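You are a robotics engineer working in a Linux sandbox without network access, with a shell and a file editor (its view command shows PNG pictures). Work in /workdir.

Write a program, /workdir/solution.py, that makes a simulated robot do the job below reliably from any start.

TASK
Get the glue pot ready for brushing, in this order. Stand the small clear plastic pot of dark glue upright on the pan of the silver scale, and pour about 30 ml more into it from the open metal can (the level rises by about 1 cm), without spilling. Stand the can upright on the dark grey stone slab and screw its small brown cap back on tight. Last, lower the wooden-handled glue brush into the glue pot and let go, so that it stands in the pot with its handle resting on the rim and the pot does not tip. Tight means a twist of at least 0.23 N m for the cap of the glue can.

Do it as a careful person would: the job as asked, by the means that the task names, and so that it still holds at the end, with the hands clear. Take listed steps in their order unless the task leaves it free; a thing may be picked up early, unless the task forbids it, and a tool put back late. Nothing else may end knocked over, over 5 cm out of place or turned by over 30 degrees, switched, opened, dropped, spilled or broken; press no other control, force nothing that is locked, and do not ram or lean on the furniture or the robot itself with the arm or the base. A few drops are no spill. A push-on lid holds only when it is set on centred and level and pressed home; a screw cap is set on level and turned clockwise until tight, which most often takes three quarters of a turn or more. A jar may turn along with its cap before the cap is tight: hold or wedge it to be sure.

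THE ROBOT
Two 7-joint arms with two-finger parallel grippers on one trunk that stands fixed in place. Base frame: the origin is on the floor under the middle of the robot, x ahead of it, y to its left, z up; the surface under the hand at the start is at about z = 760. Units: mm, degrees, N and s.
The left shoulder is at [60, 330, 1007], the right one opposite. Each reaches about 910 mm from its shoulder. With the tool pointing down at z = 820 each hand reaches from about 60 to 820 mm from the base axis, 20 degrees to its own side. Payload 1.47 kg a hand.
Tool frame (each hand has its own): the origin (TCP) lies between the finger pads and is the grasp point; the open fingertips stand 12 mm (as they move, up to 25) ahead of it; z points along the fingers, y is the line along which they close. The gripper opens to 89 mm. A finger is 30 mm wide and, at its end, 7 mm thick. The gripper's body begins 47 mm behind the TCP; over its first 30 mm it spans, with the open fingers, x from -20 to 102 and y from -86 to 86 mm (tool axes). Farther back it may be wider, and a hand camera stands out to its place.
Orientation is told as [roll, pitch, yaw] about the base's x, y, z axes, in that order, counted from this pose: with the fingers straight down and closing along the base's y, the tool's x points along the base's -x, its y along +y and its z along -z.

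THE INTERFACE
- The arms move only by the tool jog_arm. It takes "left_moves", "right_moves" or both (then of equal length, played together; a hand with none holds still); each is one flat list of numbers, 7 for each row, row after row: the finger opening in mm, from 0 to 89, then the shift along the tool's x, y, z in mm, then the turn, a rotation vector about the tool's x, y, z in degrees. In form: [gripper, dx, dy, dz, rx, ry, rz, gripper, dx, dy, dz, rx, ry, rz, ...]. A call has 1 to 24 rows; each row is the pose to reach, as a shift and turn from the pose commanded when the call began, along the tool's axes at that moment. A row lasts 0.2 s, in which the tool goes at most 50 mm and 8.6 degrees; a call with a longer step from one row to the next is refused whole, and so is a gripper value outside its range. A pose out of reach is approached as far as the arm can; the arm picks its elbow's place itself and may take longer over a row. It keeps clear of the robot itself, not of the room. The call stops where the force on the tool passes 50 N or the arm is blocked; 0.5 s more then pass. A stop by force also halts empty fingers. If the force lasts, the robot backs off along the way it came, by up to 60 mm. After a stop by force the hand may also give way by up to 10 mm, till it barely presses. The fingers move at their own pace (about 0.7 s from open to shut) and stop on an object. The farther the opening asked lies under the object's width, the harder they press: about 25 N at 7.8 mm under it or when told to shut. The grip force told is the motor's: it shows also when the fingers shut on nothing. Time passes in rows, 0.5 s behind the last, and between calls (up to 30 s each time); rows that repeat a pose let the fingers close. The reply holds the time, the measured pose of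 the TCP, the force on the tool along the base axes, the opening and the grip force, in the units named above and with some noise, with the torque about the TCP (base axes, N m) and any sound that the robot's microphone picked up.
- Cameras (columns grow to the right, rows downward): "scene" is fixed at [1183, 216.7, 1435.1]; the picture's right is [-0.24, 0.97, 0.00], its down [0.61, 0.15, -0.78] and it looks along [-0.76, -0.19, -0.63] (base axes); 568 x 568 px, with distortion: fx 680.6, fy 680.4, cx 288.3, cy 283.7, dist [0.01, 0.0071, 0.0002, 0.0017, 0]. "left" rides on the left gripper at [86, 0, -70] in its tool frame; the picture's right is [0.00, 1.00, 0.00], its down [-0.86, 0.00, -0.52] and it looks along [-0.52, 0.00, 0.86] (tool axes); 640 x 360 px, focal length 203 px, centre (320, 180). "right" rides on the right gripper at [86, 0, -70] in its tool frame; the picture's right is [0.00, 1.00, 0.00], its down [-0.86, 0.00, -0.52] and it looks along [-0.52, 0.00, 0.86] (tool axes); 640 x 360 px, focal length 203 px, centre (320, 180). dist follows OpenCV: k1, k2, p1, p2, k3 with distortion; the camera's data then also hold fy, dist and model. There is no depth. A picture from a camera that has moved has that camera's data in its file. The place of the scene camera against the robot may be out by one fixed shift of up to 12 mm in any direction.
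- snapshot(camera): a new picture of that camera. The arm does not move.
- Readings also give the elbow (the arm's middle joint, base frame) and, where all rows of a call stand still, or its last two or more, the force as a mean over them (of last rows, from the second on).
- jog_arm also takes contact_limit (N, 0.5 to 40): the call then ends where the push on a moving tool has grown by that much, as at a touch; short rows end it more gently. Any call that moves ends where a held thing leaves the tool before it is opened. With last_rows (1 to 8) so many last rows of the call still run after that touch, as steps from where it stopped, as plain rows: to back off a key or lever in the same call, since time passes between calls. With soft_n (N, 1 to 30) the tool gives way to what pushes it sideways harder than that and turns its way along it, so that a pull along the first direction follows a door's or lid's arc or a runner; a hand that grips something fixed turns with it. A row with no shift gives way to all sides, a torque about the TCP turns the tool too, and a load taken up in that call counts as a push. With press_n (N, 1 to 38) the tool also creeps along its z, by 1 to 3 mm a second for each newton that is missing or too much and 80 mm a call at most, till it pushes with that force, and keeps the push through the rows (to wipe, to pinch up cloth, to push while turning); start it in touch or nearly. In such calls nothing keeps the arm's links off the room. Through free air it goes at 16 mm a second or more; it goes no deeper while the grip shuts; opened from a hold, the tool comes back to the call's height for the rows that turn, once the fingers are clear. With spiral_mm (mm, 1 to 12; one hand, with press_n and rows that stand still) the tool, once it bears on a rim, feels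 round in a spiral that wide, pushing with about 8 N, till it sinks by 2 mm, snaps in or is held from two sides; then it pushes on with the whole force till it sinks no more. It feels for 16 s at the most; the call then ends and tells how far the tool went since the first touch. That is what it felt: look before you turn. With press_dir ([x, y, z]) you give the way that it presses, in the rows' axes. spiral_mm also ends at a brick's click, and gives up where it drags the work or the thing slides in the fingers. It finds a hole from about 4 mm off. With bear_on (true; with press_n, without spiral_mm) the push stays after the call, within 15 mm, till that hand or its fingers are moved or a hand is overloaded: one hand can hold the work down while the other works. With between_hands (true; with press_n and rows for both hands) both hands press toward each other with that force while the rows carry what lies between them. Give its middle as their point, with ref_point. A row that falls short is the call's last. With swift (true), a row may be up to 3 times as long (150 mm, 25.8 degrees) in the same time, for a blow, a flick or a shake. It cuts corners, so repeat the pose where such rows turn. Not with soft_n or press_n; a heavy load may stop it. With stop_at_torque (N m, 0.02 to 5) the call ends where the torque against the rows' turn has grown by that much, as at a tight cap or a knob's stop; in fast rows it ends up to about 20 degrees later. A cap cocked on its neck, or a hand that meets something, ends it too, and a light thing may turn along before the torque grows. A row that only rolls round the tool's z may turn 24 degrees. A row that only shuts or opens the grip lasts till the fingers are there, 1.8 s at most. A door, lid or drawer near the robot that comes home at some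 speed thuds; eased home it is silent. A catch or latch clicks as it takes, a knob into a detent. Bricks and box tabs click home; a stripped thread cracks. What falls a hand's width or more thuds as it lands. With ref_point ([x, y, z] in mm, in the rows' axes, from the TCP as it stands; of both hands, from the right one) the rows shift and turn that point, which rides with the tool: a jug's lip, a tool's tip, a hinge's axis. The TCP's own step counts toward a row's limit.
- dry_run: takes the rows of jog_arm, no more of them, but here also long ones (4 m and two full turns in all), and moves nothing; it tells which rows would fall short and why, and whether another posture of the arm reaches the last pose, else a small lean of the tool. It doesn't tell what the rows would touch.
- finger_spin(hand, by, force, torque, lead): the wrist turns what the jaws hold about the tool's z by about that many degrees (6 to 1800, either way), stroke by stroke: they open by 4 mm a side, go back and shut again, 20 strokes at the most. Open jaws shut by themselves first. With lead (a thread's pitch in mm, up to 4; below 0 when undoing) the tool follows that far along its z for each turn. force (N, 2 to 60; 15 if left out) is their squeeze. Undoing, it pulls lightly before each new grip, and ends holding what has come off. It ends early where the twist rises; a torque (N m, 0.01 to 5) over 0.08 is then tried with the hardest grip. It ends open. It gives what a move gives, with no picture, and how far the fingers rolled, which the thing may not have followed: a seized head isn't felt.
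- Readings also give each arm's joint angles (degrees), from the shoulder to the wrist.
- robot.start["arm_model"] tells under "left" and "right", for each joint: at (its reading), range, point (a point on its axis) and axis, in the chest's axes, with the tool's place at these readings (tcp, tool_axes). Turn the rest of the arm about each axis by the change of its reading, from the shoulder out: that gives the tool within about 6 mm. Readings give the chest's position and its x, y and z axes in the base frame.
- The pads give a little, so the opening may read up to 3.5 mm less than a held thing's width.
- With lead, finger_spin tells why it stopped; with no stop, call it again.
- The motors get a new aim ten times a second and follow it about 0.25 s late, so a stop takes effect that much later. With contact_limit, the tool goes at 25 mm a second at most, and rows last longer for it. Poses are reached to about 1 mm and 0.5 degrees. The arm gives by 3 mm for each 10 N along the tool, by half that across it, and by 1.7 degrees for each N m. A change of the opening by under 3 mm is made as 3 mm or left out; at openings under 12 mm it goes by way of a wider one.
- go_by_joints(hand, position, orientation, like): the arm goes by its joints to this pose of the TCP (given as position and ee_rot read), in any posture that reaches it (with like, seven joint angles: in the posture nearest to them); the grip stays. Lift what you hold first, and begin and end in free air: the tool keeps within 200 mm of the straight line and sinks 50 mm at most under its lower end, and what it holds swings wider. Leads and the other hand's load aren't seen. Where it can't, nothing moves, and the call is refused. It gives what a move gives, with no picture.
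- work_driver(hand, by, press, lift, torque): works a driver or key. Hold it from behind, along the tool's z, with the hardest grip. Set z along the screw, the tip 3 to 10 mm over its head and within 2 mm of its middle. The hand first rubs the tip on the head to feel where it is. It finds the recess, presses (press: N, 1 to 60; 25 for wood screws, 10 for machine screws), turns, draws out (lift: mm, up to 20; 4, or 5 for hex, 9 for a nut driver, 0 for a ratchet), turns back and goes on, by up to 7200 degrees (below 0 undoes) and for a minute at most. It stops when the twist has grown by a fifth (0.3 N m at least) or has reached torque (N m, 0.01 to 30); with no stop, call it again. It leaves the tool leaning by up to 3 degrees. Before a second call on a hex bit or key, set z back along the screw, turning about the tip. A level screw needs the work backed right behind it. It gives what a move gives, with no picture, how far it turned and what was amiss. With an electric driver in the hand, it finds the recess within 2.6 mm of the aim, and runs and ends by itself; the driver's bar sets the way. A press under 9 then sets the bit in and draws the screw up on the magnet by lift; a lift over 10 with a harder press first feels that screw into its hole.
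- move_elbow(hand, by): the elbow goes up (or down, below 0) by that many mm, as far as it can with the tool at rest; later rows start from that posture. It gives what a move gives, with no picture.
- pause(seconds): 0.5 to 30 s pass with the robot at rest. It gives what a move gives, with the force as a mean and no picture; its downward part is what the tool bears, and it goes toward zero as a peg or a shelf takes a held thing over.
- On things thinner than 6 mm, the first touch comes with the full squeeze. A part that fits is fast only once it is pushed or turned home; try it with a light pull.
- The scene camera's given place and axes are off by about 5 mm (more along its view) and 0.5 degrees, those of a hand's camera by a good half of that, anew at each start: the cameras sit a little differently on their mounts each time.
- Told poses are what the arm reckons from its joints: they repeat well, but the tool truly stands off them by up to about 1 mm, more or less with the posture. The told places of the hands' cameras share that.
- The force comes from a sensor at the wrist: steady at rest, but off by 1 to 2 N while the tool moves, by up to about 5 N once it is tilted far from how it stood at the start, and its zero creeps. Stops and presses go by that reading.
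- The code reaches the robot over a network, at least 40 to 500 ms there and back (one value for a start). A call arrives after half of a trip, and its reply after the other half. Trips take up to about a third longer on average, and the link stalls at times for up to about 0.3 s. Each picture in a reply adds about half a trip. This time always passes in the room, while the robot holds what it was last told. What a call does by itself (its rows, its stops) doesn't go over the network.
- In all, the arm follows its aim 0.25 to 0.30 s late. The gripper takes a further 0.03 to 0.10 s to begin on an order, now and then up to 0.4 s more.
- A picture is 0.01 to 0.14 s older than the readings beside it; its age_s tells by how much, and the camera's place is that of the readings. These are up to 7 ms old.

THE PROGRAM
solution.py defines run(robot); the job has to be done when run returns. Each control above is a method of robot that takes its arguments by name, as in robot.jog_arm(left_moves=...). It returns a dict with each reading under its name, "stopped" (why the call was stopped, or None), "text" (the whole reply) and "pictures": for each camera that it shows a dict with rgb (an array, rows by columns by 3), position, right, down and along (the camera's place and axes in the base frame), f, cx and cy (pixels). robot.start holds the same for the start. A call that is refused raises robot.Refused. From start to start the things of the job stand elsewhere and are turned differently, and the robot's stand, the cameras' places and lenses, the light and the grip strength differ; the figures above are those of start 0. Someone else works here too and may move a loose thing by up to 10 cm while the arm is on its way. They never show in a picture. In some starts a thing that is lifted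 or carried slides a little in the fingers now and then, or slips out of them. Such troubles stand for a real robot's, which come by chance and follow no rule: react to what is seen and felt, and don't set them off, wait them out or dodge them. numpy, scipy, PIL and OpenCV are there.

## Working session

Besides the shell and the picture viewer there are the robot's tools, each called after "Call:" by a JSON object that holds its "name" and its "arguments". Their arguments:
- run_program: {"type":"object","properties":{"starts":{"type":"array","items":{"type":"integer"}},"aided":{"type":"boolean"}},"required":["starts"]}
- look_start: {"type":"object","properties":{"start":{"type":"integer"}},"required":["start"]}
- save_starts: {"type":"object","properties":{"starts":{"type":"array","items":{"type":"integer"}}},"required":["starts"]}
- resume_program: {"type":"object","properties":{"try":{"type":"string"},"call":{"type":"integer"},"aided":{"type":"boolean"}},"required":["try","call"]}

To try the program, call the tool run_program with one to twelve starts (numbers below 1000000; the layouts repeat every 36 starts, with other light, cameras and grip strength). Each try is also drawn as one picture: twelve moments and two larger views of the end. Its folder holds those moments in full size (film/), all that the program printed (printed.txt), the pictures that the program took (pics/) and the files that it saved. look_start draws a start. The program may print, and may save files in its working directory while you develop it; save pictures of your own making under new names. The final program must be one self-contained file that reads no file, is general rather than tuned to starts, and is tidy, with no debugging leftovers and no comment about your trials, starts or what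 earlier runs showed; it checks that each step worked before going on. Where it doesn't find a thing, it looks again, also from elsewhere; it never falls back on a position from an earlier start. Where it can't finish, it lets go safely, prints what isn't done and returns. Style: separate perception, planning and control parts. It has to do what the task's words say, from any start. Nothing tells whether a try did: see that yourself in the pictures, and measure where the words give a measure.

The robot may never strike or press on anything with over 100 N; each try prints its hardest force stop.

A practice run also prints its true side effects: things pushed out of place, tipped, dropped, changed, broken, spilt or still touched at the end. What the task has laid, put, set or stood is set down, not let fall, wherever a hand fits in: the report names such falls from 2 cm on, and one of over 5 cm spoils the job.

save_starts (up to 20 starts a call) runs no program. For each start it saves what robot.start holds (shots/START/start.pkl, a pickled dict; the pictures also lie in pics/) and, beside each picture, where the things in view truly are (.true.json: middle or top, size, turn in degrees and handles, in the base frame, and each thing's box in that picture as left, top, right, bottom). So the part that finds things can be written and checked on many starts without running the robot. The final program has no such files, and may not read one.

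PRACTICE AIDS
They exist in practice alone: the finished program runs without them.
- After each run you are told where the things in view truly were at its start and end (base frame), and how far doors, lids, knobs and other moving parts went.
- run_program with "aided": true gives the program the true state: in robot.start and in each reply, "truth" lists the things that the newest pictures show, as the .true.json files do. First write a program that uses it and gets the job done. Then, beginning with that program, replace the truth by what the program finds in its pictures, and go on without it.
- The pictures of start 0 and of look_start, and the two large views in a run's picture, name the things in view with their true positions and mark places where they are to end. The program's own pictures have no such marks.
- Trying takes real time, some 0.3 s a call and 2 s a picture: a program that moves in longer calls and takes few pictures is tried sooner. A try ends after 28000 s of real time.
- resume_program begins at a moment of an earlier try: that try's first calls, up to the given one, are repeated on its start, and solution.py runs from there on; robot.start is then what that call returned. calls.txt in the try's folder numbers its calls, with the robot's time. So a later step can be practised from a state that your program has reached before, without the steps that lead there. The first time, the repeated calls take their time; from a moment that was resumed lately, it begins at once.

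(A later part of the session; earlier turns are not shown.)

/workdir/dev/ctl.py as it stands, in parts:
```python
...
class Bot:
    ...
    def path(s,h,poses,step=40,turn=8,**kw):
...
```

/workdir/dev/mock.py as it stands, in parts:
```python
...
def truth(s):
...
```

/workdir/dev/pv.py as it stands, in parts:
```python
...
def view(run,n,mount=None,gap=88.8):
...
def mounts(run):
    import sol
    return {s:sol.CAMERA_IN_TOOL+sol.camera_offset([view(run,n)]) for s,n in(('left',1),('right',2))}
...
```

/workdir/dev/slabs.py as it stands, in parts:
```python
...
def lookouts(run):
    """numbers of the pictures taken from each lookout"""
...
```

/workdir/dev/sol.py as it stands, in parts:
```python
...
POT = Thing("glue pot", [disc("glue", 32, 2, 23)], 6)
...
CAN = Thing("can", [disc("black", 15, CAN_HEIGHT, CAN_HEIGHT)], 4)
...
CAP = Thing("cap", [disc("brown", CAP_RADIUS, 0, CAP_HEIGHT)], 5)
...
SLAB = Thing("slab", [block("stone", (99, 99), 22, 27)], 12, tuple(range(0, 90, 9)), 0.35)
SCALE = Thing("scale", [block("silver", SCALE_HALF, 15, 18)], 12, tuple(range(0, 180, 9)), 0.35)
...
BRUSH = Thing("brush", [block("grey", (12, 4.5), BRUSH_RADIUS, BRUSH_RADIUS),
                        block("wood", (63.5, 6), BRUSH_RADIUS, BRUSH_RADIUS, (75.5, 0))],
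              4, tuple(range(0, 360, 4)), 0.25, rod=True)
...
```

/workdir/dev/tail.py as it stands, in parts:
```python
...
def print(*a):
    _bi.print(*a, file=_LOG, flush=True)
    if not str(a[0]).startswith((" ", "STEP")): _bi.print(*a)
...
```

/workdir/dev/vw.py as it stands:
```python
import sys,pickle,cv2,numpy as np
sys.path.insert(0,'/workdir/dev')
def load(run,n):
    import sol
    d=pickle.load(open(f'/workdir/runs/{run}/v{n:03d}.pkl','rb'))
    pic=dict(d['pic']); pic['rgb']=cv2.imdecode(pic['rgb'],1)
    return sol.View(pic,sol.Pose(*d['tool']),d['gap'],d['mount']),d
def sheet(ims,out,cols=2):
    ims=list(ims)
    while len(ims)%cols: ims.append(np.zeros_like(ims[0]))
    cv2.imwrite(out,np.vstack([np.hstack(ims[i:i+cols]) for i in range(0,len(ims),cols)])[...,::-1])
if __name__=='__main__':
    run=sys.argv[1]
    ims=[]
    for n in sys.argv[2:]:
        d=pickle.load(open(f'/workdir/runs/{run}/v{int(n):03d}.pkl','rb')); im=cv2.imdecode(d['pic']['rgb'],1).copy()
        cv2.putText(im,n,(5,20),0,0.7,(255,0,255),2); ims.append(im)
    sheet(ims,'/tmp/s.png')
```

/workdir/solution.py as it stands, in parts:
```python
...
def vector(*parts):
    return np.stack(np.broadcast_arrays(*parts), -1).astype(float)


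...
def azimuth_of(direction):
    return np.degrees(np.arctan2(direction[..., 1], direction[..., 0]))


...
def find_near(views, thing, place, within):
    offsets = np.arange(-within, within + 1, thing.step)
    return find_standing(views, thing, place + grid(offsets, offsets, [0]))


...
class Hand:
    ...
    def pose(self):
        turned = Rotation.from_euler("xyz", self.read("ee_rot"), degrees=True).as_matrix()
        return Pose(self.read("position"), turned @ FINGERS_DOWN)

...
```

View /workdir/runs/035_start117/film.png

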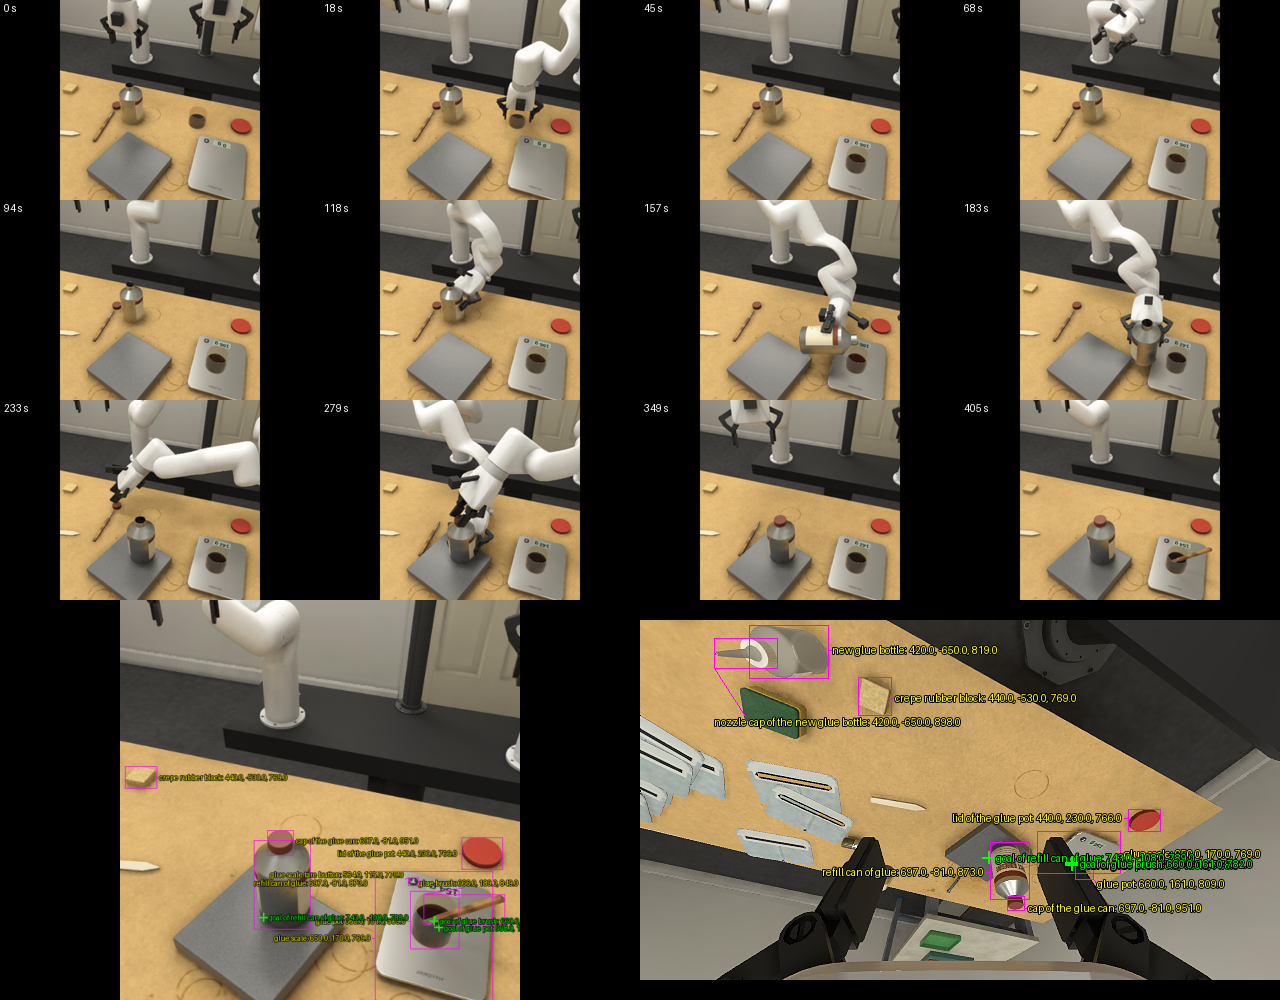

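```bash
cd /workdir; python dev/pv.py 035_start117 63 94
```

```text
(no output)
```

View /tmp/s.png

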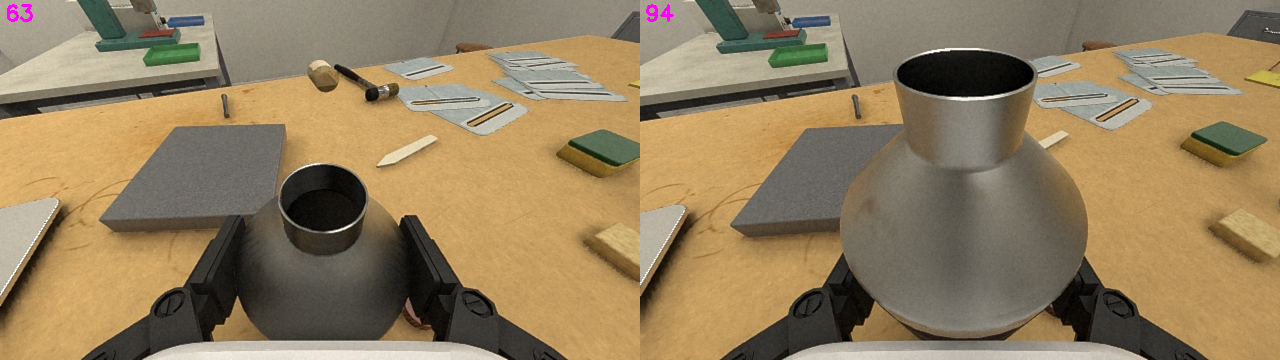

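Call:
{"name": "run_program", "arguments": {"starts": [158,153,149,165,235,240,110,112,115,116,119,124]}}

```text
start 158: the program ran to its end; ended at 637 s after 319 calls; force stops 0; side effects: none; picture: runs/036_start158/film.png
truly, at the start (base frame, mm): glue pot middle [531.0, 227.0, 791.0], turned 146.0 degrees; glue scale pan top [718.0, 270.0, 778.0], turned -90.0 degrees; refill can of glue middle [587.0, 33.0, 843.0], turned -89.0 degrees; granite slab top [827.0, 11.0, 789.0], turned 89.0 degrees; glue brush middle [645.0, -180.0, 765.0], turned 90.0 degrees; glue pot top [531.0, 227.0, 764.0], turned 146.0 degrees; cap of the glue can middle [530.0, -180.0, 767.0], turned 90.0 degrees; lid of the glue pot middle [490.0, 330.0, 766.0], turned 90.0 degrees; glue scale tare button middle [614.0, 215.0, 779.0], slid to -0.0 (shut 0.0, open 2.0)
truly, at the end (base frame, mm): glue pot middle [710.0, 257.0, 809.0], turned 147.0 degrees; glue scale pan top [718.0, 270.0, 778.0], turned -90.0 degrees; refill can of glue middle [780.0, 22.0, 873.0], turned -91.0 degrees; granite slab top [827.0, 11.0, 789.0], turned 89.0 degrees; glue brush middle [735.0, -195.0, 765.0], turned 90.0 degrees; glue pot top [710.0, 257.0, 782.0], turned 147.0 degrees; nozzle cap of the new glue bottle middle [470.0, -550.0, 898.0], turned 90.0 degrees; new glue bottle middle [470.0, -550.0, 819.0], turned 90.0 degrees; crepe rubber block middle [490.0, -430.0, 769.0], turned 90.0 degrees; lid of the glue pot middle [490.0, 330.0, 766.0], turned 90.0 degrees
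truly, parts that move: glue scale tare button slides from 0 (shut) to 2 (open) mm: -0 at the start, -0 to -0 on the way, -0 at the end
Setback: no way for the arm with room enough.
Setback: no way for the arm with room enough.
Setback: no way for the arm with room enough.
Setback: no way for the arm with room enough.
Setback: no way for the arm with room enough.
Setback: no way for the arm with room enough.
Setback: no way for the arm with room enough.
Setback: no way for the arm with room enough.
Setback: no way for the arm with room enough.
Setback: no way for the arm with room enough.
Setback: no way for the arm with room enough.
Setback: no way for the arm with room enough.
Setback: no way for the arm with room enough.
Setback: no way for the arm with room enough.
Setback: no way for the arm with room enough.
Setback: no way for the arm with room enough.
Setback: no way for the arm with room enough.
Setback: no way for the arm with room enough.
Setback: no way for the arm with room enough.
Setback: no way for the arm with room enough.
Setback: no way for the arm with room enough.
Setback: no way for the arm with room enough.
Setback: no way for the arm with room enough.
Setback: no way for the arm with room enough.
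Setback: no way for the arm with room enough.
Setback: no way for the arm with room enough.
Setback: no way for the arm with room enough.
Not done: stand the brush in the pot

start 153: the program ran to its end; ended at 381 s after 224 calls; force stops 0; side effects: none; picture: runs/036_start153/film.png
truly, at the start (base frame, mm): glue pot middle [472.0, 63.0, 791.0], turned -109.0 degrees; glue scale pan top [668.0, 170.0, 778.0], turned -90.0 degrees; refill can of glue middle [516.0, -193.0, 843.0], turned -91.0 degrees; granite slab top [743.0, -108.0, 789.0], turned 161.0 degrees; glue brush middle [595.0, -280.0, 765.0], turned 90.0 degrees; glue pot top [472.0, 63.0, 764.0], turned -109.0 degrees; cap of the glue can middle [480.0, -280.0, 767.0], turned 90.0 degrees; glue scale tare button middle [564.0, 115.0, 779.0], slid to -0.0 (shut 0.0, open 2.0); lid of the glue pot middle [440.0, 230.0, 766.0], turned 90.0 degrees
truly, at the end (base frame, mm): glue pot middle [658.0, 158.0, 809.0], turned -110.0 degrees; glue scale pan top [668.0, 170.0, 778.0], turned -90.0 degrees; refill can of glue middle [702.0, -84.0, 873.0], turned -76.0 degrees; granite slab top [743.0, -108.0, 789.0], turned 161.0 degrees; glue brush middle [642.0, 181.0, 848.0], turned 159.0 degrees; glue pot top [658.0, 158.0, 782.0], turned -110.0 degrees; nozzle cap of the new glue bottle middle [420.0, -650.0, 898.0], turned 90.0 degrees; lid of the glue pot middle [440.0, 230.0, 766.0], turned 90.0 degrees; crepe rubber block middle [440.0, -530.0, 769.0], turned 90.0 degrees; glue scale tare button middle [564.0, 115.0, 779.0], slid to -0.0 (shut 0.0, open 2.0); glue scale middle [650.0, 170.0, 769.0], turned -90.0 degrees; new glue bottle middle [420.0, -650.0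, 819.0], turned 90.0 degrees
truly, parts that move: glue scale tare button slides from 0 (shut) to 2 (open) mm: -0 at the start, -0 to -0 on the way, -0 at the end
Done: the pot has had 31 ml of glue.

start 149: the program ran to its end; ended at 489 s after 281 calls; force stops 0; side effects: none; picture: runs/036_start149/film.png
truly, at the start (base frame, mm): glue pot middle [484.0, 170.0, 791.0], turned -89.0 degrees; glue scale pan top [668.0, 220.0, 778.0], turned -90.0 degrees; refill can of glue middle [520.0, -49.0, 843.0], turned -180.0 degrees; granite slab top [710.0, -22.0, 789.0], turned 156.0 degrees; glue brush middle [595.0, -230.0, 765.0], turned 90.0 degrees; glue pot top [484.0, 170.0, 764.0], turned -89.0 degrees; cap of the glue can middle [480.0, -230.0, 767.0], turned 90.0 degrees; lid of the glue pot middle [440.0, 280.0, 766.0], turned 90.0 degrees; glue scale tare button middle [564.0, 165.0, 779.0], slid to -0.0 (shut 0.0, open 2.0); crepe rubber block middle [440.0, -480.0, 769.0], turned 90.0 degrees; granite slab middle [710.0, -22.0, 775.0], turned 156.0 degrees; blunt bone folder middle [680.0, -370.0, 763.0], turned 102.0 degrees
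truly, at the end (base frame, mm): glue pot middle [665.0, 206.0, 809.0], turned -90.0 degrees; glue scale pan top [668.0, 220.0, 778.0], turned -90.0 degrees; refill can of glue middle [712.0, -21.0, 873.0], turned -175.0 degrees; granite slab top [710.0, -22.0, 789.0], turned 156.0 degrees; glue brush middle [691.0, 195.0, 848.0], turned 131.0 degrees; glue pot top [665.0, 206.0, 782.0], turned -90.0 degrees; nozzle cap of the new glue bottle middle [420.0, -600.0, 898.0], turned 90.0 degrees; crepe rubber block middle [440.0, -480.0, 769.0], turned 90.0 degrees; lid of the glue pot middle [440.0, 280.0, 766.0], turned 90.0 degrees; glue scale tare button middle [564.0, 165.0, 779.0], slid to -0.0 (shut 0.0, open 2.0); new glue bottle middle [420.0, -600.0, 819.0], turned 90.0 degrees; cap of the glue can middle [712.0, -21.0, 951.0], turned -119.0 degrees; glue scale middle [650.0, 220.0, 769.0], turned -90.0 degrees
truly, parts that move: glue scale tare button slides from 0 (shut) to 2 (open) mm: -0 at the start, -0 to -0 on the way, -0 at the end
Setback: the cap has left the fingers.
Setback: the cap has left the fingers.
Done: the pot has had 29 ml of glue.

start 165: the program ran to its end; ended at 460 s after 220 calls; force stops 0; side effects: none; picture: runs/036_start165/film.png
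truly, at the start (base frame, mm): glue pot middle [551.0, 78.0, 791.0], turned 95.0 degrees; glue scale pan top [668.0, 220.0, 778.0], turned -90.0 degrees; refill can of glue middle [570.0, -95.0, 843.0], turned -80.0 degrees; granite slab top [779.0, -9.0, 789.0], turned 20.0 degrees; glue brush middle [595.0, -230.0, 765.0], turned 90.0 degrees; glue pot top [551.0, 78.0, 764.0], turned 95.0 degrees; cap of the glue can middle [480.0, -230.0, 767.0], turned 90.0 degrees; lid of the glue pot middle [440.0, 280.0, 766.0], turned 90.0 degrees; crepe rubber block middle [440.0, -480.0, 769.0], turned 90.0 degrees; glue scale tare button middle [564.0, 165.0, 779.0], slid to -0.0 (shut 0.0, open 2.0); blunt bone folder middle [680.0, -370.0, 763.0], turned 102.0 degrees
truly, at the end (base frame, mm): glue pot middle [660.0, 208.0, 809.0], turned 76.0 degrees; glue scale pan top [668.0, 220.0, 778.0], turned -90.0 degrees; refill can of glue middle [749.0, 6.0, 873.0], turned -60.0 degrees; granite slab top [779.0, -9.0, 789.0], turned 20.0 degrees; glue brush middle [688.0, 201.0, 848.0], turned 154.0 degrees; glue pot top [660.0, 208.0, 782.0], turned 76.0 degrees; nozzle cap of the new glue bottle middle [420.0, -600.0, 898.0], turned 90.0 degrees; crepe rubber block middle [440.0, -480.0, 769.0], turned 90.0 degrees; lid of the glue pot middle [440.0, 280.0, 766.0], turned 90.0 degrees; glue scale tare button middle [564.0, 165.0, 779.0], slid to -0.0 (shut 0.0, open 2.0); new glue bottle middle [420.0, -600.0, 819.0], turned 90.0 degrees; cap of the glue can middle [749.0, 6.0, 951.0], turned -138.0 degrees; glue scale middle [650.0, 220.0, 769.0], turned -90.0 degrees
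truly, parts that move: glue scale tare button slides from 0 (shut) to 2 (open) mm: -0 at the start, -0 to -0 on the way, -0 at the end
Done: the pot has had 31 ml of glue.

start 235: the program ran to its end; ended at 623 s after 309 calls; force stops 0; side effects: none; picture: runs/036_start235/film.png
truly, at the start (base frame, mm): glue pot middle [482.0, 17.0, 791.0], turned 71.0 degrees; glue scale pan top [668.0, 220.0, 778.0], turned -90.0 degrees; refill can of glue middle [569.0, -112.0, 843.0], turned -36.0 degrees; granite slab top [908.0, 77.0, 789.0], turned -9.0 degrees; glue brush middle [595.0, -230.0, 765.0], turned 90.0 degrees; glue pot top [482.0, 17.0, 764.0], turned 71.0 degrees; cap of the glue can middle [480.0, -230.0, 767.0], turned 90.0 degrees; crepe rubber block middle [440.0, -480.0, 769.0], turned 90.0 degrees; lid of the glue pot middle [440.0, 280.0, 766.0], turned 90.0 degrees; nozzle cap of the new glue bottle middle [420.0, -600.0, 898.0], turned 90.0 degrees; glue scale tare button middle [564.0, 165.0, 779.0], slid to -0.0 (shut 0.0, open 2.0); blunt bone folder middle [680.0, -370.0, 763.0], turned 102.0 degrees
truly, at the end (base frame, mm): glue pot middle [658.0, 211.0, 809.0], turned 105.0 degrees; glue scale pan top [668.0, 220.0, 778.0], turned -90.0 degrees; refill can of glue middle [853.0, 35.0, 873.0], turned -25.0 degrees; granite slab top [908.0, 77.0, 789.0], turned -9.0 degrees; glue brush middle [661.0, 239.0, 848.0], turned 115.0 degrees; glue pot top [658.0, 211.0, 782.0], turned 105.0 degrees; nozzle cap of the new glue bottle middle [420.0, -600.0, 898.0], turned 90.0 degrees; crepe rubber block middle [440.0, -480.0, 769.0], turned 90.0 degrees; lid of the glue pot middle [440.0, 280.0, 766.0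], turned 90.0 degrees; glue scale tare button middle [564.0, 165.0, 779.0], slid to -0.0 (shut 0.0, open 2.0); new glue bottle middle [420.0, -600.0, 819.0], turned 90.0 degrees; glue scale middle [650.0, 220.0, 769.0], turned -90.0 degrees
truly, parts that move: glue scale tare button slides from 0 (shut) to 2 (open) mm: -0 at the start, -0 to -0 on the way, -0 at the end
Setback: the can has moved in the fingers.
Setback: the cap has left the fingers.
Done: the pot has had 31 ml of glue.

start 240: the program ran to its end; ended at 414 s after 231 calls; force stops 0; side effects: none; picture: runs/036_start240/film.png
truly, at the start (base frame, mm): glue pot middle [359.0, 122.0, 791.0], turned 135.0 degrees; glue scale pan top [568.0, 220.0, 778.0], turned -90.0 degrees; refill can of glue middle [500.0, -33.0, 843.0], turned 162.0 degrees; granite slab top [829.0, 113.0, 789.0], turned 173.0 degrees; glue brush middle [495.0, -230.0, 765.0], turned 90.0 degrees; glue pot top [359.0, 122.0, 764.0], turned 135.0 degrees; glue scale tare button middle [464.0, 165.0, 779.0], slid to -0.0 (shut 0.0, open 2.0); lid of the glue pot middle [340.0, 280.0, 766.0], turned 90.0 degrees; cap of the glue can middle [380.0, -230.0, 767.0], turned 90.0 degrees; glue scale middle [550.0, 220.0, 769.0], turned -90.0 degrees
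truly, at the end (base frame, mm): glue pot middle [561.0, 210.0, 809.0], turned 135.0 degrees; glue scale pan top [568.0, 220.0, 778.0], turned -90.0 degrees; refill can of glue middle [773.0, 73.0, 873.0], turned 178.0 degrees; granite slab top [829.0, 113.0, 789.0], turned 173.0 degrees; glue brush middle [590.0, 207.0, 848.0], turned 173.0 degrees; glue pot top [561.0, 210.0, 782.0], turned 135.0 degrees; nozzle cap of the new glue bottle middle [320.0, -600.0, 898.0], turned 90.0 degrees; glue scale tare button middle [464.0, 165.0, 779.0], slid to -0.0 (shut 0.0, open 2.0); crepe rubber block middle [340.0, -480.0, 769.0], turned 90.0 degrees; glue scale middle [550.0, 220.0, 769.0], turned -90.0 degrees; cap of the glue can middle [773.0, 73.0, 951.0], turned -136.0 degrees; new glue bottle middle [320.0, -600.0, 819.0], turned 90.0 degrees; lid of the glue pot middle [340.0, 280.0, 766.0], turned 90.0 degrees; blunt bone folder middle [580.0, -370.0, 763.0], turned 102.0 degrees
truly, parts that move: glue scale tare button slides from 0 (shut) to 2 (open) mm: -0 at the start, -0 to -0 on the way, -0 at the end
Done: the pot has had 31 ml of glue.

start 110: the program ran to its end; ended at 398 s after 221 calls; force stops 0; side effects: none; picture: runs/036_start110/film.png
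truly, at the start (base frame, mm): glue pot middle [414.0, 140.0, 791.0], turned -2.0 degrees; glue scale pan top [618.0, 220.0, 778.0], turned -90.0 degrees; refill can of glue middle [513.0, -82.0, 843.0], turned -48.0 degrees; granite slab top [714.0, -55.0, 789.0], turned 100.0 degrees; glue brush middle [545.0, -230.0, 765.0], turned 90.0 degrees; glue pot top [414.0, 140.0, 764.0], turned -2.0 degrees; cap of the glue can middle [430.0, -230.0, 767.0], turned 90.0 degrees; glue scale tare button middle [514.0, 165.0, 779.0], slid to -0.0 (shut 0.0, open 2.0); lid of the glue pot middle [390.0, 280.0, 766.0], turned 90.0 degrees
truly, at the end (base frame, mm): glue pot middle [610.0, 208.0, 809.0], turned -1.0 degrees; glue scale pan top [618.0, 220.0, 778.0], turned -90.0 degrees; refill can of glue middle [712.0, -54.0, 873.0], turned -35.0 degrees; glue brush middle [591.0, 229.0, 848.0], turned 160.0 degrees; glue pot top [610.0, 208.0, 782.0], turned -1.0 degrees; nozzle cap of the new glue bottle middle [370.0, -600.0, 898.0], turned 90.0 degrees; crepe rubber block middle [390.0, -480.0, 769.0], turned 90.0 degrees; glue scale tare button middle [514.0, 165.0, 779.0], slid to -0.0 (shut 0.0, open 2.0); lid of the glue pot middle [390.0, 280.0, 766.0], turned 90.0 degrees; new glue bottle middle [370.0, -600.0, 819.0], turned 90.0 degrees; glue scale middle [600.0, 220.0, 769.0], turned -90.0 degrees; cap of the glue can middle [712.0, -54.0, 951.0], turned -126.0 degrees; blunt bone folder middle [630.0, -370.0, 763.0], turned 102.0 degrees
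truly, parts that move: glue scale tare button slides from 0 (shut) to 2 (open) mm: -0 at the start, -0 to -0 on the way, -0 at the end
Done: the pot has had 29 ml of glue.

start 112: the program ran to its end; ended at 403 s after 247 calls; force stops 0; side effects: none; picture: runs/036_start112/film.png
truly, at the start (base frame, mm): glue pot middle [464.0, 141.0, 791.0], turned -121.0 degrees; glue scale pan top [668.0, 270.0, 778.0], turned -90.0 degrees; refill can of glue middle [501.0, -90.0, 843.0], turned 121.0 degrees; granite slab top [746.0, -19.0, 789.0], turned 21.0 degrees; glue brush middle [595.0, -180.0, 765.0], turned 90.0 degrees; glue pot top [464.0, 141.0, 764.0], turned -121.0 degrees; cap of the glue can middle [480.0, -180.0, 767.0], turned 90.0 degrees; glue scale tare button middle [564.0, 215.0, 779.0], slid to -0.0 (shut 0.0, open 2.0); lid of the glue pot middle [440.0, 330.0, 766.0], turned 90.0 degrees
truly, at the end (base frame, mm): glue pot middle [653.0, 262.0, 809.0], turned -121.0 degrees; glue scale pan top [668.0, 270.0, 778.0], turned -90.0 degrees; refill can of glue middle [738.0, -14.0, 873.0], turned 126.0 degrees; glue brush middle [635.0, 283.0, 848.0], turned -180.0 degrees; glue pot top [653.0, 262.0, 782.0], turned -121.0 degrees; nozzle cap of the new glue bottle middle [420.0, -550.0, 898.0], turned 90.0 degrees; new glue bottle middle [420.0, -550.0, 819.0], turned 90.0 degrees; crepe rubber block middle [440.0, -430.0, 769.0], turned 90.0 degrees; glue scale tare button middle [564.0, 215.0, 779.0], slid to -0.0 (shut 0.0, open 2.0); lid of the glue pot middle [440.0, 330.0, 766.0], turned 90.0 degrees; cap of the glue can middle [738.0, -14.0, 951.0], turned 175.0 degrees; glue scale middle [650.0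, 270.0, 769.0], turned -90.0 degrees
truly, parts that move: glue scale tare button slides from 0 (shut) to 2 (open) mm: -0 at the start, -0 to -0 on the way, -0 at the end
Setback: the glue pot has moved in the fingers.
While clearing the hands: the glue pot has left the fingers.
Done: the pot has had 31 ml of glue.

start 115: the program ran to its end; ended at 462 s after 245 calls; force stops 0; side effects: none; picture: runs/036_start115/film.png
truly, at the start (base frame, mm): glue pot middle [461.0, 87.0, 791.0], turned -13.0 degrees; glue scale pan top [668.0, 220.0, 778.0], turned -90.0 degrees; refill can of glue middle [497.0, -50.0, 843.0], turned 41.0 degrees; granite slab top [745.0, -26.0, 789.0], turned 138.0 degrees; glue brush middle [595.0, -230.0, 765.0], turned 90.0 degrees; glue pot top [461.0, 87.0, 764.0], turned -13.0 degrees; cap of the glue can middle [480.0, -230.0, 767.0], turned 90.0 degrees; lid of the glue pot middle [440.0, 280.0, 766.0], turned 90.0 degrees; glue scale tare button middle [564.0, 165.0, 779.0], slid to -0.0 (shut 0.0, open 2.0)
truly, at the end (base frame, mm): glue pot middle [661.0, 208.0, 809.0], turned 33.0 degrees; glue scale pan top [668.0, 220.0, 778.0], turned -90.0 degrees; refill can of glue middle [737.0, -18.0, 873.0], turned 56.0 degrees; granite slab top [745.0, -26.0, 789.0], turned 139.0 degrees; glue brush middle [689.0, 208.0, 849.0], turned 129.0 degrees; glue pot top [661.0, 208.0, 782.0], turned 33.0 degrees; nozzle cap of the new glue bottle middle [420.0, -600.0, 898.0], turned 90.0 degrees; crepe rubber block middle [440.0, -480.0, 769.0], turned 90.0 degrees; lid of the glue pot middle [440.0, 280.0, 766.0], turned 90.0 degrees; glue scale tare button middle [564.0, 165.0, 779.0], slid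 to -0.0 (shut 0.0, open 2.0); new glue bottle middle [420.0, -600.0, 819.0], turned 90.0 degrees; glue scale middle [650.0, 220.0, 769.0], turned -90.0 degrees; cap of the glue can middle [737.0, -18.0, 951.0], turned -123.0 degrees
truly, parts that move: glue scale tare button slides from 0 (shut) to 2 (open) mm: -0 at the start, -0 to -0 on the way, -0 at the end
Setback: the cap has left the fingers.
Done: the pot has had 32 ml of glue.

start 116: the program ran to its end; ended at 392 s after 248 calls; force stops 0; side effects: none; picture: runs/036_start116/film.png
truly, at the start (base frame, mm): glue pot middle [467.0, 115.0, 791.0], turned -174.0 degrees; glue scale pan top [668.0, 220.0, 778.0], turned -90.0 degrees; refill can of glue middle [546.0, -26.0, 843.0], turned 92.0 degrees; granite slab top [776.0, -31.0, 789.0], turned -17.0 degrees; glue brush middle [595.0, -230.0, 765.0], turned 90.0 degrees; glue pot top [467.0, 115.0, 764.0], turned -174.0 degrees; lid of the glue pot middle [440.0, 280.0, 766.0], turned 90.0 degrees; glue scale tare button middle [564.0, 165.0, 779.0], slid to -0.0 (shut 0.0, open 2.0); cap of the glue can middle [480.0, -230.0, 767.0], turned 90.0 degrees; glue scale middle [650.0, 220.0, 769.0], turned -90.0 degrees
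truly, at the end (base frame, mm): glue pot middle [666.0, 207.0, 809.0], turned -173.0 degrees; glue scale pan top [668.0, 220.0, 778.0], turned -90.0 degrees; refill can of glue middle [742.0, -13.0, 873.0], turned 96.0 degrees; granite slab top [776.0, -31.0, 789.0], turned -17.0 degrees; glue brush middle [691.0, 194.0, 849.0], turned 95.0 degrees; glue pot top [666.0, 207.0, 782.0], turned -173.0 degrees; nozzle cap of the new glue bottle middle [420.0, -600.0, 898.0], turned 90.0 degrees; crepe rubber block middle [440.0, -480.0, 769.0], turned 90.0 degrees; lid of the glue pot middle [440.0, 280.0, 766.0], turned 90.0 degrees; glue scale tare button middle [564.0, 165.0, 779.0], slid to -0.0 (shut 0.0, open 2.0); new glue bottle middle [420.0, -600.0, 819.0], turned 90.0 degrees; cap of the glue can middle [742.0, -13.0, 951.0], turned -144.0 degrees; glue scale middle [650.0, 220.0, 769.0], turned -90.0 degrees
truly, parts that move: glue scale tare button slides from 0 (shut) to 2 (open) mm: -0 at the start, -0 to -0 on the way, -0 at the end
Setback: the can has moved in the fingers.
Done: the pot has had 30 ml of glue.

start 119: the program ran to its end; ended at 362 s after 226 calls; force stops 0; side effects: none; picture: runs/036_start119/film.png
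truly, at the start (base frame, mm): glue pot middle [581.0, 47.0, 791.0], turned 160.0 degrees; glue scale pan top [718.0, 270.0, 778.0], turned -90.0 degrees; refill can of glue middle [600.0, -85.0, 843.0], turned -173.0 degrees; granite slab top [816.0, 19.0, 789.0], turned 112.0 degrees; glue brush middle [645.0, -180.0, 765.0], turned 90.0 degrees; glue pot top [581.0, 47.0, 764.0], turned 160.0 degrees; lid of the glue pot middle [490.0, 330.0, 766.0], turned 90.0 degrees; cap of the glue can middle [530.0, -180.0, 767.0], turned 90.0 degrees; glue scale tare button middle [614.0, 215.0, 779.0], slid to -0.0 (shut 0.0, open 2.0)
truly, at the end (base frame, mm): glue pot middle [715.0, 255.0, 809.0], turned 122.0 degrees; glue scale pan top [718.0, 270.0, 778.0], turned -90.0 degrees; refill can of glue middle [763.0, 32.0, 873.0], turned -145.0 degrees; granite slab top [816.0, 19.0, 789.0], turned 112.0 degrees; glue brush middle [743.0, 243.0, 847.0], turned 64.0 degrees; glue pot top [715.0, 255.0, 782.0], turned 122.0 degrees; nozzle cap of the new glue bottle middle [470.0, -550.0, 898.0], turned 90.0 degrees; new glue bottle middle [470.0, -550.0, 819.0], turned 90.0 degrees; crepe rubber block middle [490.0, -430.0, 769.0], turned 90.0 degrees; lid of the glue pot middle [490.0, 330.0, 766.0], turned 90.0 degrees; glue scale tare button middle [614.0, 215.0, 779.0], slid to -0.0 (shut 0.0, open 2.0); cap of the glue can middle [763.0, 32.0, 951.0], turned -156.0 degrees; glue scale middle [700.0, 270.0, 769.0], turned -90.0 degrees
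truly, parts that move: glue scale tare button slides from 0 (shut) to 2 (open) mm: -0 at the start, -0 to -0 on the way, -0 at the end
Done: the pot has had 29 ml of glue.

start 124: the program ran to its end; ended at 360 s after 224 calls; force stops 0; side effects: none; picture: runs/036_start124/film.png
truly, at the start (base frame, mm): glue pot middle [478.0, 122.0, 791.0], turned 107.0 degrees; glue scale pan top [668.0, 170.0, 778.0], turned -90.0 degrees; refill can of glue middle [520.0, -150.0, 843.0], turned 90.0 degrees; granite slab top [682.0, -77.0, 789.0], turned 91.0 degrees; glue brush middle [595.0, -280.0, 765.0], turned 90.0 degrees; glue pot top [478.0, 122.0, 764.0], turned 107.0 degrees; lid of the glue pot middle [440.0, 230.0, 766.0], turned 90.0 degrees; glue scale tare button middle [564.0, 115.0, 779.0], slid to -0.0 (shut 0.0, open 2.0); cap of the glue can middle [480.0, -280.0, 767.0], turned 90.0 degrees
truly, at the end (base frame, mm): glue pot middle [665.0, 158.0, 809.0], turned 107.0 degrees; glue scale pan top [668.0, 170.0, 778.0], turned -90.0 degrees; refill can of glue middle [683.0, -78.0, 873.0], turned 99.0 degrees; granite slab top [682.0, -77.0, 789.0], turned 91.0 degrees; glue brush middle [692.0, 152.0, 848.0], turned 116.0 degrees; glue pot top [665.0, 158.0, 782.0], turned 107.0 degrees; nozzle cap of the new glue bottle middle [420.0, -650.0, 898.0], turned 90.0 degrees; lid of the glue pot middle [440.0, 230.0, 766.0], turned 90.0 degrees; crepe rubber block middle [440.0, -530.0, 769.0], turned 90.0 degrees; glue scale tare button middle [564.0, 115.0, 779.0], slid to -0.0 (shut 0.0, open 2.0); glue scale middle [650.0, 170.0, 769.0], turned -90.0 degrees; new glue bottle middle [420.0, -650.0, 819.0],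 turned 90.0 degrees; cap of the glue can middle [683.0, -78.0, 951.0], turned -134.0 degrees
truly, parts that move: glue scale tare button slides from 0 (shut) to 2 (open) mm: -0 at the start, -0 to -0 on the way, -0 at the end
Done: the pot has had 32 ml of glue.
```

View /workdir/runs/036_start158/film.png

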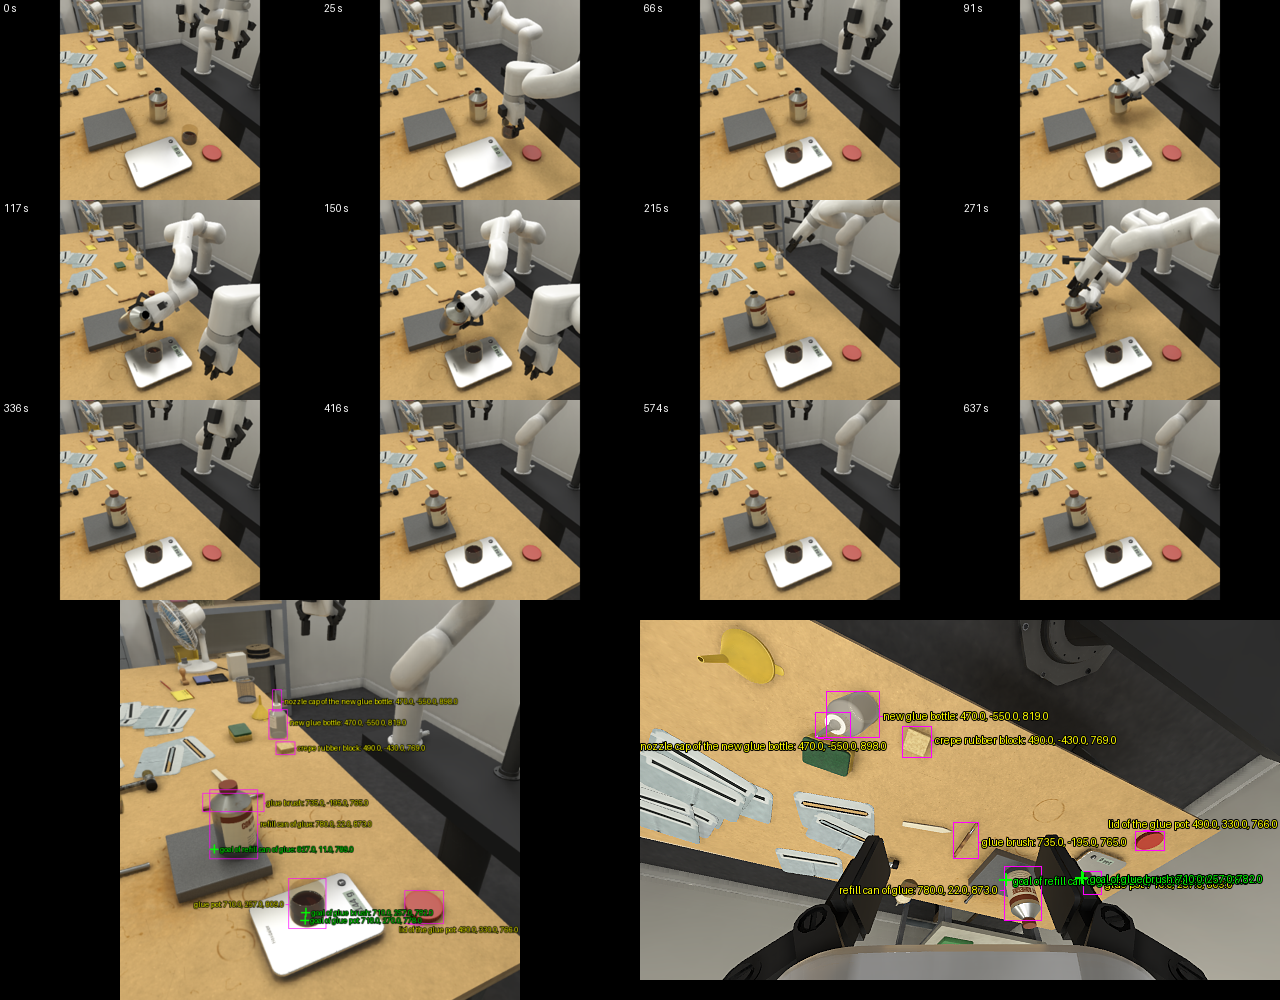

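```bash
cd /workdir; cp -r src src_v036; cp solution.py dev/final_036.py; cat > dev/brushtrack.py <<'E'
import sys,glob; sys.path.insert(0,'/workdir/dev')
from pv import *; import sol
from slabs import lookouts
np.set_printoptions(precision=0,suppress=True,linewidth=200)
run=sys.argv[1]; m=mounts(run); L=lookouts(run)
for n in L[('right',0)][:8]:
    s=sol.find_near([view(run,n,m['right'])],sol.BRUSH,sol.vector(630,-190,760),110)
    print(n,s.pose.place,'%.0f'%sol.azimuth_of(s.pose.axes[:,0]),'%.2f'%s.score)
E
python dev/brushtrack.py 036_start158
```

```text
9 [ 593. -178.  760.] -0 0.53
25 [ 594. -178.  760.] -0 0.54
39 [ 593. -178.  760.] -0 0.54
132 [ 594. -177.  760.] -0 0.53
218 [ 687. -192.  760.] -1 0.49
230 [ 686. -192.  760.] -1 0.47
235 [ 686. -192.  760.] -1 0.49
241 [ 687. -192.  760.] -1 0.49
```

```bash
cd /workdir; cat > /tmp/lay.py <<'E'
import sys; sys.path.insert(0,'/workdir/dev')
from mock import *
for n in range(36):
    W=truth(n); print(n,' '.join(f'{t.name[:5]}{W[t].place[:2]}' for t in (POT,CAN,CAP,BRUSH,SCALE,SLAB)),round(azimuth_of(W[SLAB].axes[:,0])))
E
python /tmp/lay.py; grep -l "moved\|not where" runs/*/printed.txt | wc -l; grep -h "has been moved\|not where" runs/*/printed.txt | sort | uniq -c
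```

```text
0 glue [437. 177.] can[471. -72.] cap[ 430. -180.] brush[ 491. -180.] scale[600. 270.] slab[711.  21.] 45
1 glue [477. 114.] can[559. -71.] cap[ 480. -230.] brush[ 541. -230.] scale[650. 220.] slab[774. -73.] 158
2 glue [414. 140.] can[513. -82.] cap[ 430. -230.] brush[ 491. -230.] scale[600. 220.] slab[714. -55.] 100
3 glue [466. 172.] can[507. -25.] cap[ 480. -230.] brush[ 541. -230.] scale[650. 220.] slab[768. -46.] -152
4 glue [464. 141.] can[501. -90.] cap[ 480. -180.] brush[ 541. -180.] scale[650. 270.] slab[746. -19.] 21
5 glue [484. 170.] can[520. -49.] cap[ 480. -230.] brush[ 541. -230.] scale[650. 220.] slab[710. -22.] 156
6 glue [406.  62.] can[ 520. -117.] cap[ 430. -230.] brush[ 491. -230.] scale[600. 220.] slab[711. -23.] 113
7 glue [461.  87.] can[497. -50.] cap[ 480. -230.] brush[ 541. -230.] scale[650. 220.] slab[745. -26.] 139
8 glue [467. 115.] can[546. -26.] cap[ 480. -230.] brush[ 541. -230.] scale[650. 220.] slab[776. -31.] -17
9 glue [472.  63.] can[ 516. -193.] cap[ 480. -280.] brush[ 541. -280.] scale[650. 170.] slab[ 743. -108.] 161
10 glue [586. 106.] can[ 607. -117.] cap[ 530. -180.] brush[ 591. -180.] scale[700. 270.] slab[843. -29.] -93
11 glue [581.  47.] can[600. -85.] cap[ 530. -180.] brush[ 591. -180.] scale[700. 270.] slab[816.  19.] 112
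12 glue [443.  23.] can[ 474. -116.] cap[ 380. -230.] brush[ 441. -230.] scale[550. 220.] slab[848.  78.] 11
13 glue [410.  35.] can[512. -67.] cap[ 430. -280.] brush[ 491. -280.] scale[600. 170.] slab[859.  -1.] 92
14 glue [531. 227.] can[587.  33.] cap[ 530. -180.] brush[ 591. -180.] scale[700. 270.] slab[827.  11.] 89
15 glue [476. 154.] can[503.  -1.] cap[ 480. -230.] brush[ 541. -230.] scale[650. 220.] slab[ 697. -103.] 0
16 glue [478. 122.] can[ 520. -150.] cap[ 480. -280.] brush[ 541. -280.] scale[650. 170.] slab[682. -77.] 91
17 glue [411. 168.] can[488. -36.] cap[ 430. -230.] brush[ 491. -230.] scale[600. 220.] slab[686. -77.] 102
18 glue [455. 119.] can[475.   2.] cap[ 430. -180.] brush[ 491. -180.] scale[600. 270.] slab[651.  39.] -100
19 glue [482.  17.] can[ 569. -112.] cap[ 480. -230.] brush[ 541. -230.] scale[650. 220.] slab[908.  77.] -9
20 glue [498. -16.] can[ 520. -150.] cap[ 480. -280.] brush[ 541. -280.] scale[650. 170.] slab[715. -75.] -86
21 glue [551.  78.] can[570. -95.] cap[ 480. -230.] brush[ 541. -230.] scale[650. 220.] slab[779.  -9.] 20
22 glue [423.  56.] can[496. -71.] cap[ 430. -230.] brush[ 491. -230.] scale[600. 220.] slab[699. -14.] -156
23 glue [480.  68.] can[505. -59.] cap[ 480. -280.] brush[ 541. -280.] scale[650. 170.] slab[ 769. -135.] -87
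24 glue [359. 122.] can[500. -33.] cap[ 380. -230.] brush[ 441. -230.] scale[550. 220.] slab[829. 113.] 173
25 glue [456.  55.] can[ 557. -104.] cap[ 480. -230.] brush[ 541. -230.] scale[650. 220.] slab[744. -10.] -88
26 glue [545.  48.] can[ 570. -100.] cap[ 530. -230.] brush[ 591. -230.] scale[700. 220.] slab[766.  14.] -3
27 glue [517.   7.] can[ 576. -117.] cap[ 530. -280.] brush[ 591. -280.] scale[700. 170.] slab[ 777. -122.] 107
28 glue [499.  31.] can[539. -99.] cap[ 480. -230.] brush[ 541. -230.] scale[650. 220.] slab[784. -78.] -90
29 glue [470.  15.] can[ 571. -113.] cap[ 480. -230.] brush[ 541. -230.] scale[650. 220.] slab[777. -56.] 103
30 glue [413. 148.] can[488. -45.] cap[ 430. -230.] brush[ 491. -230.] scale[600. 220.] slab[712. -19.] -136
31 glue [406. 147.] can[484. -26.] cap[ 430. -230.] brush[ 491. -230.] scale[600. 220.] slab[717. -59.] 108
32 glue [566.  81.] can[589. -49.] cap[ 530. -230.] brush[ 591. -230.] scale[700. 220.] slab[823.  -3.] 172
33 glue [464. 116.] can[498. -84.] cap[ 480. -280.] brush[ 541. -280.] scale[650. 170.] slab[ 734. -128.] -175
34 glue [517.  35.] can[559. -88.] cap[ 530. -230.] brush[ 591. -230.] scale[700. 220.] slab[768. -23.] -72
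35 glue [414. 160.] can[467. -22.] cap[ 430. -180.] brush[ 491. -180.] scale[600. 270.] slab[677.  34.] 97
31
     35 Setback: the can is not where it was.
      1 Setback: the scale has been moved.
```

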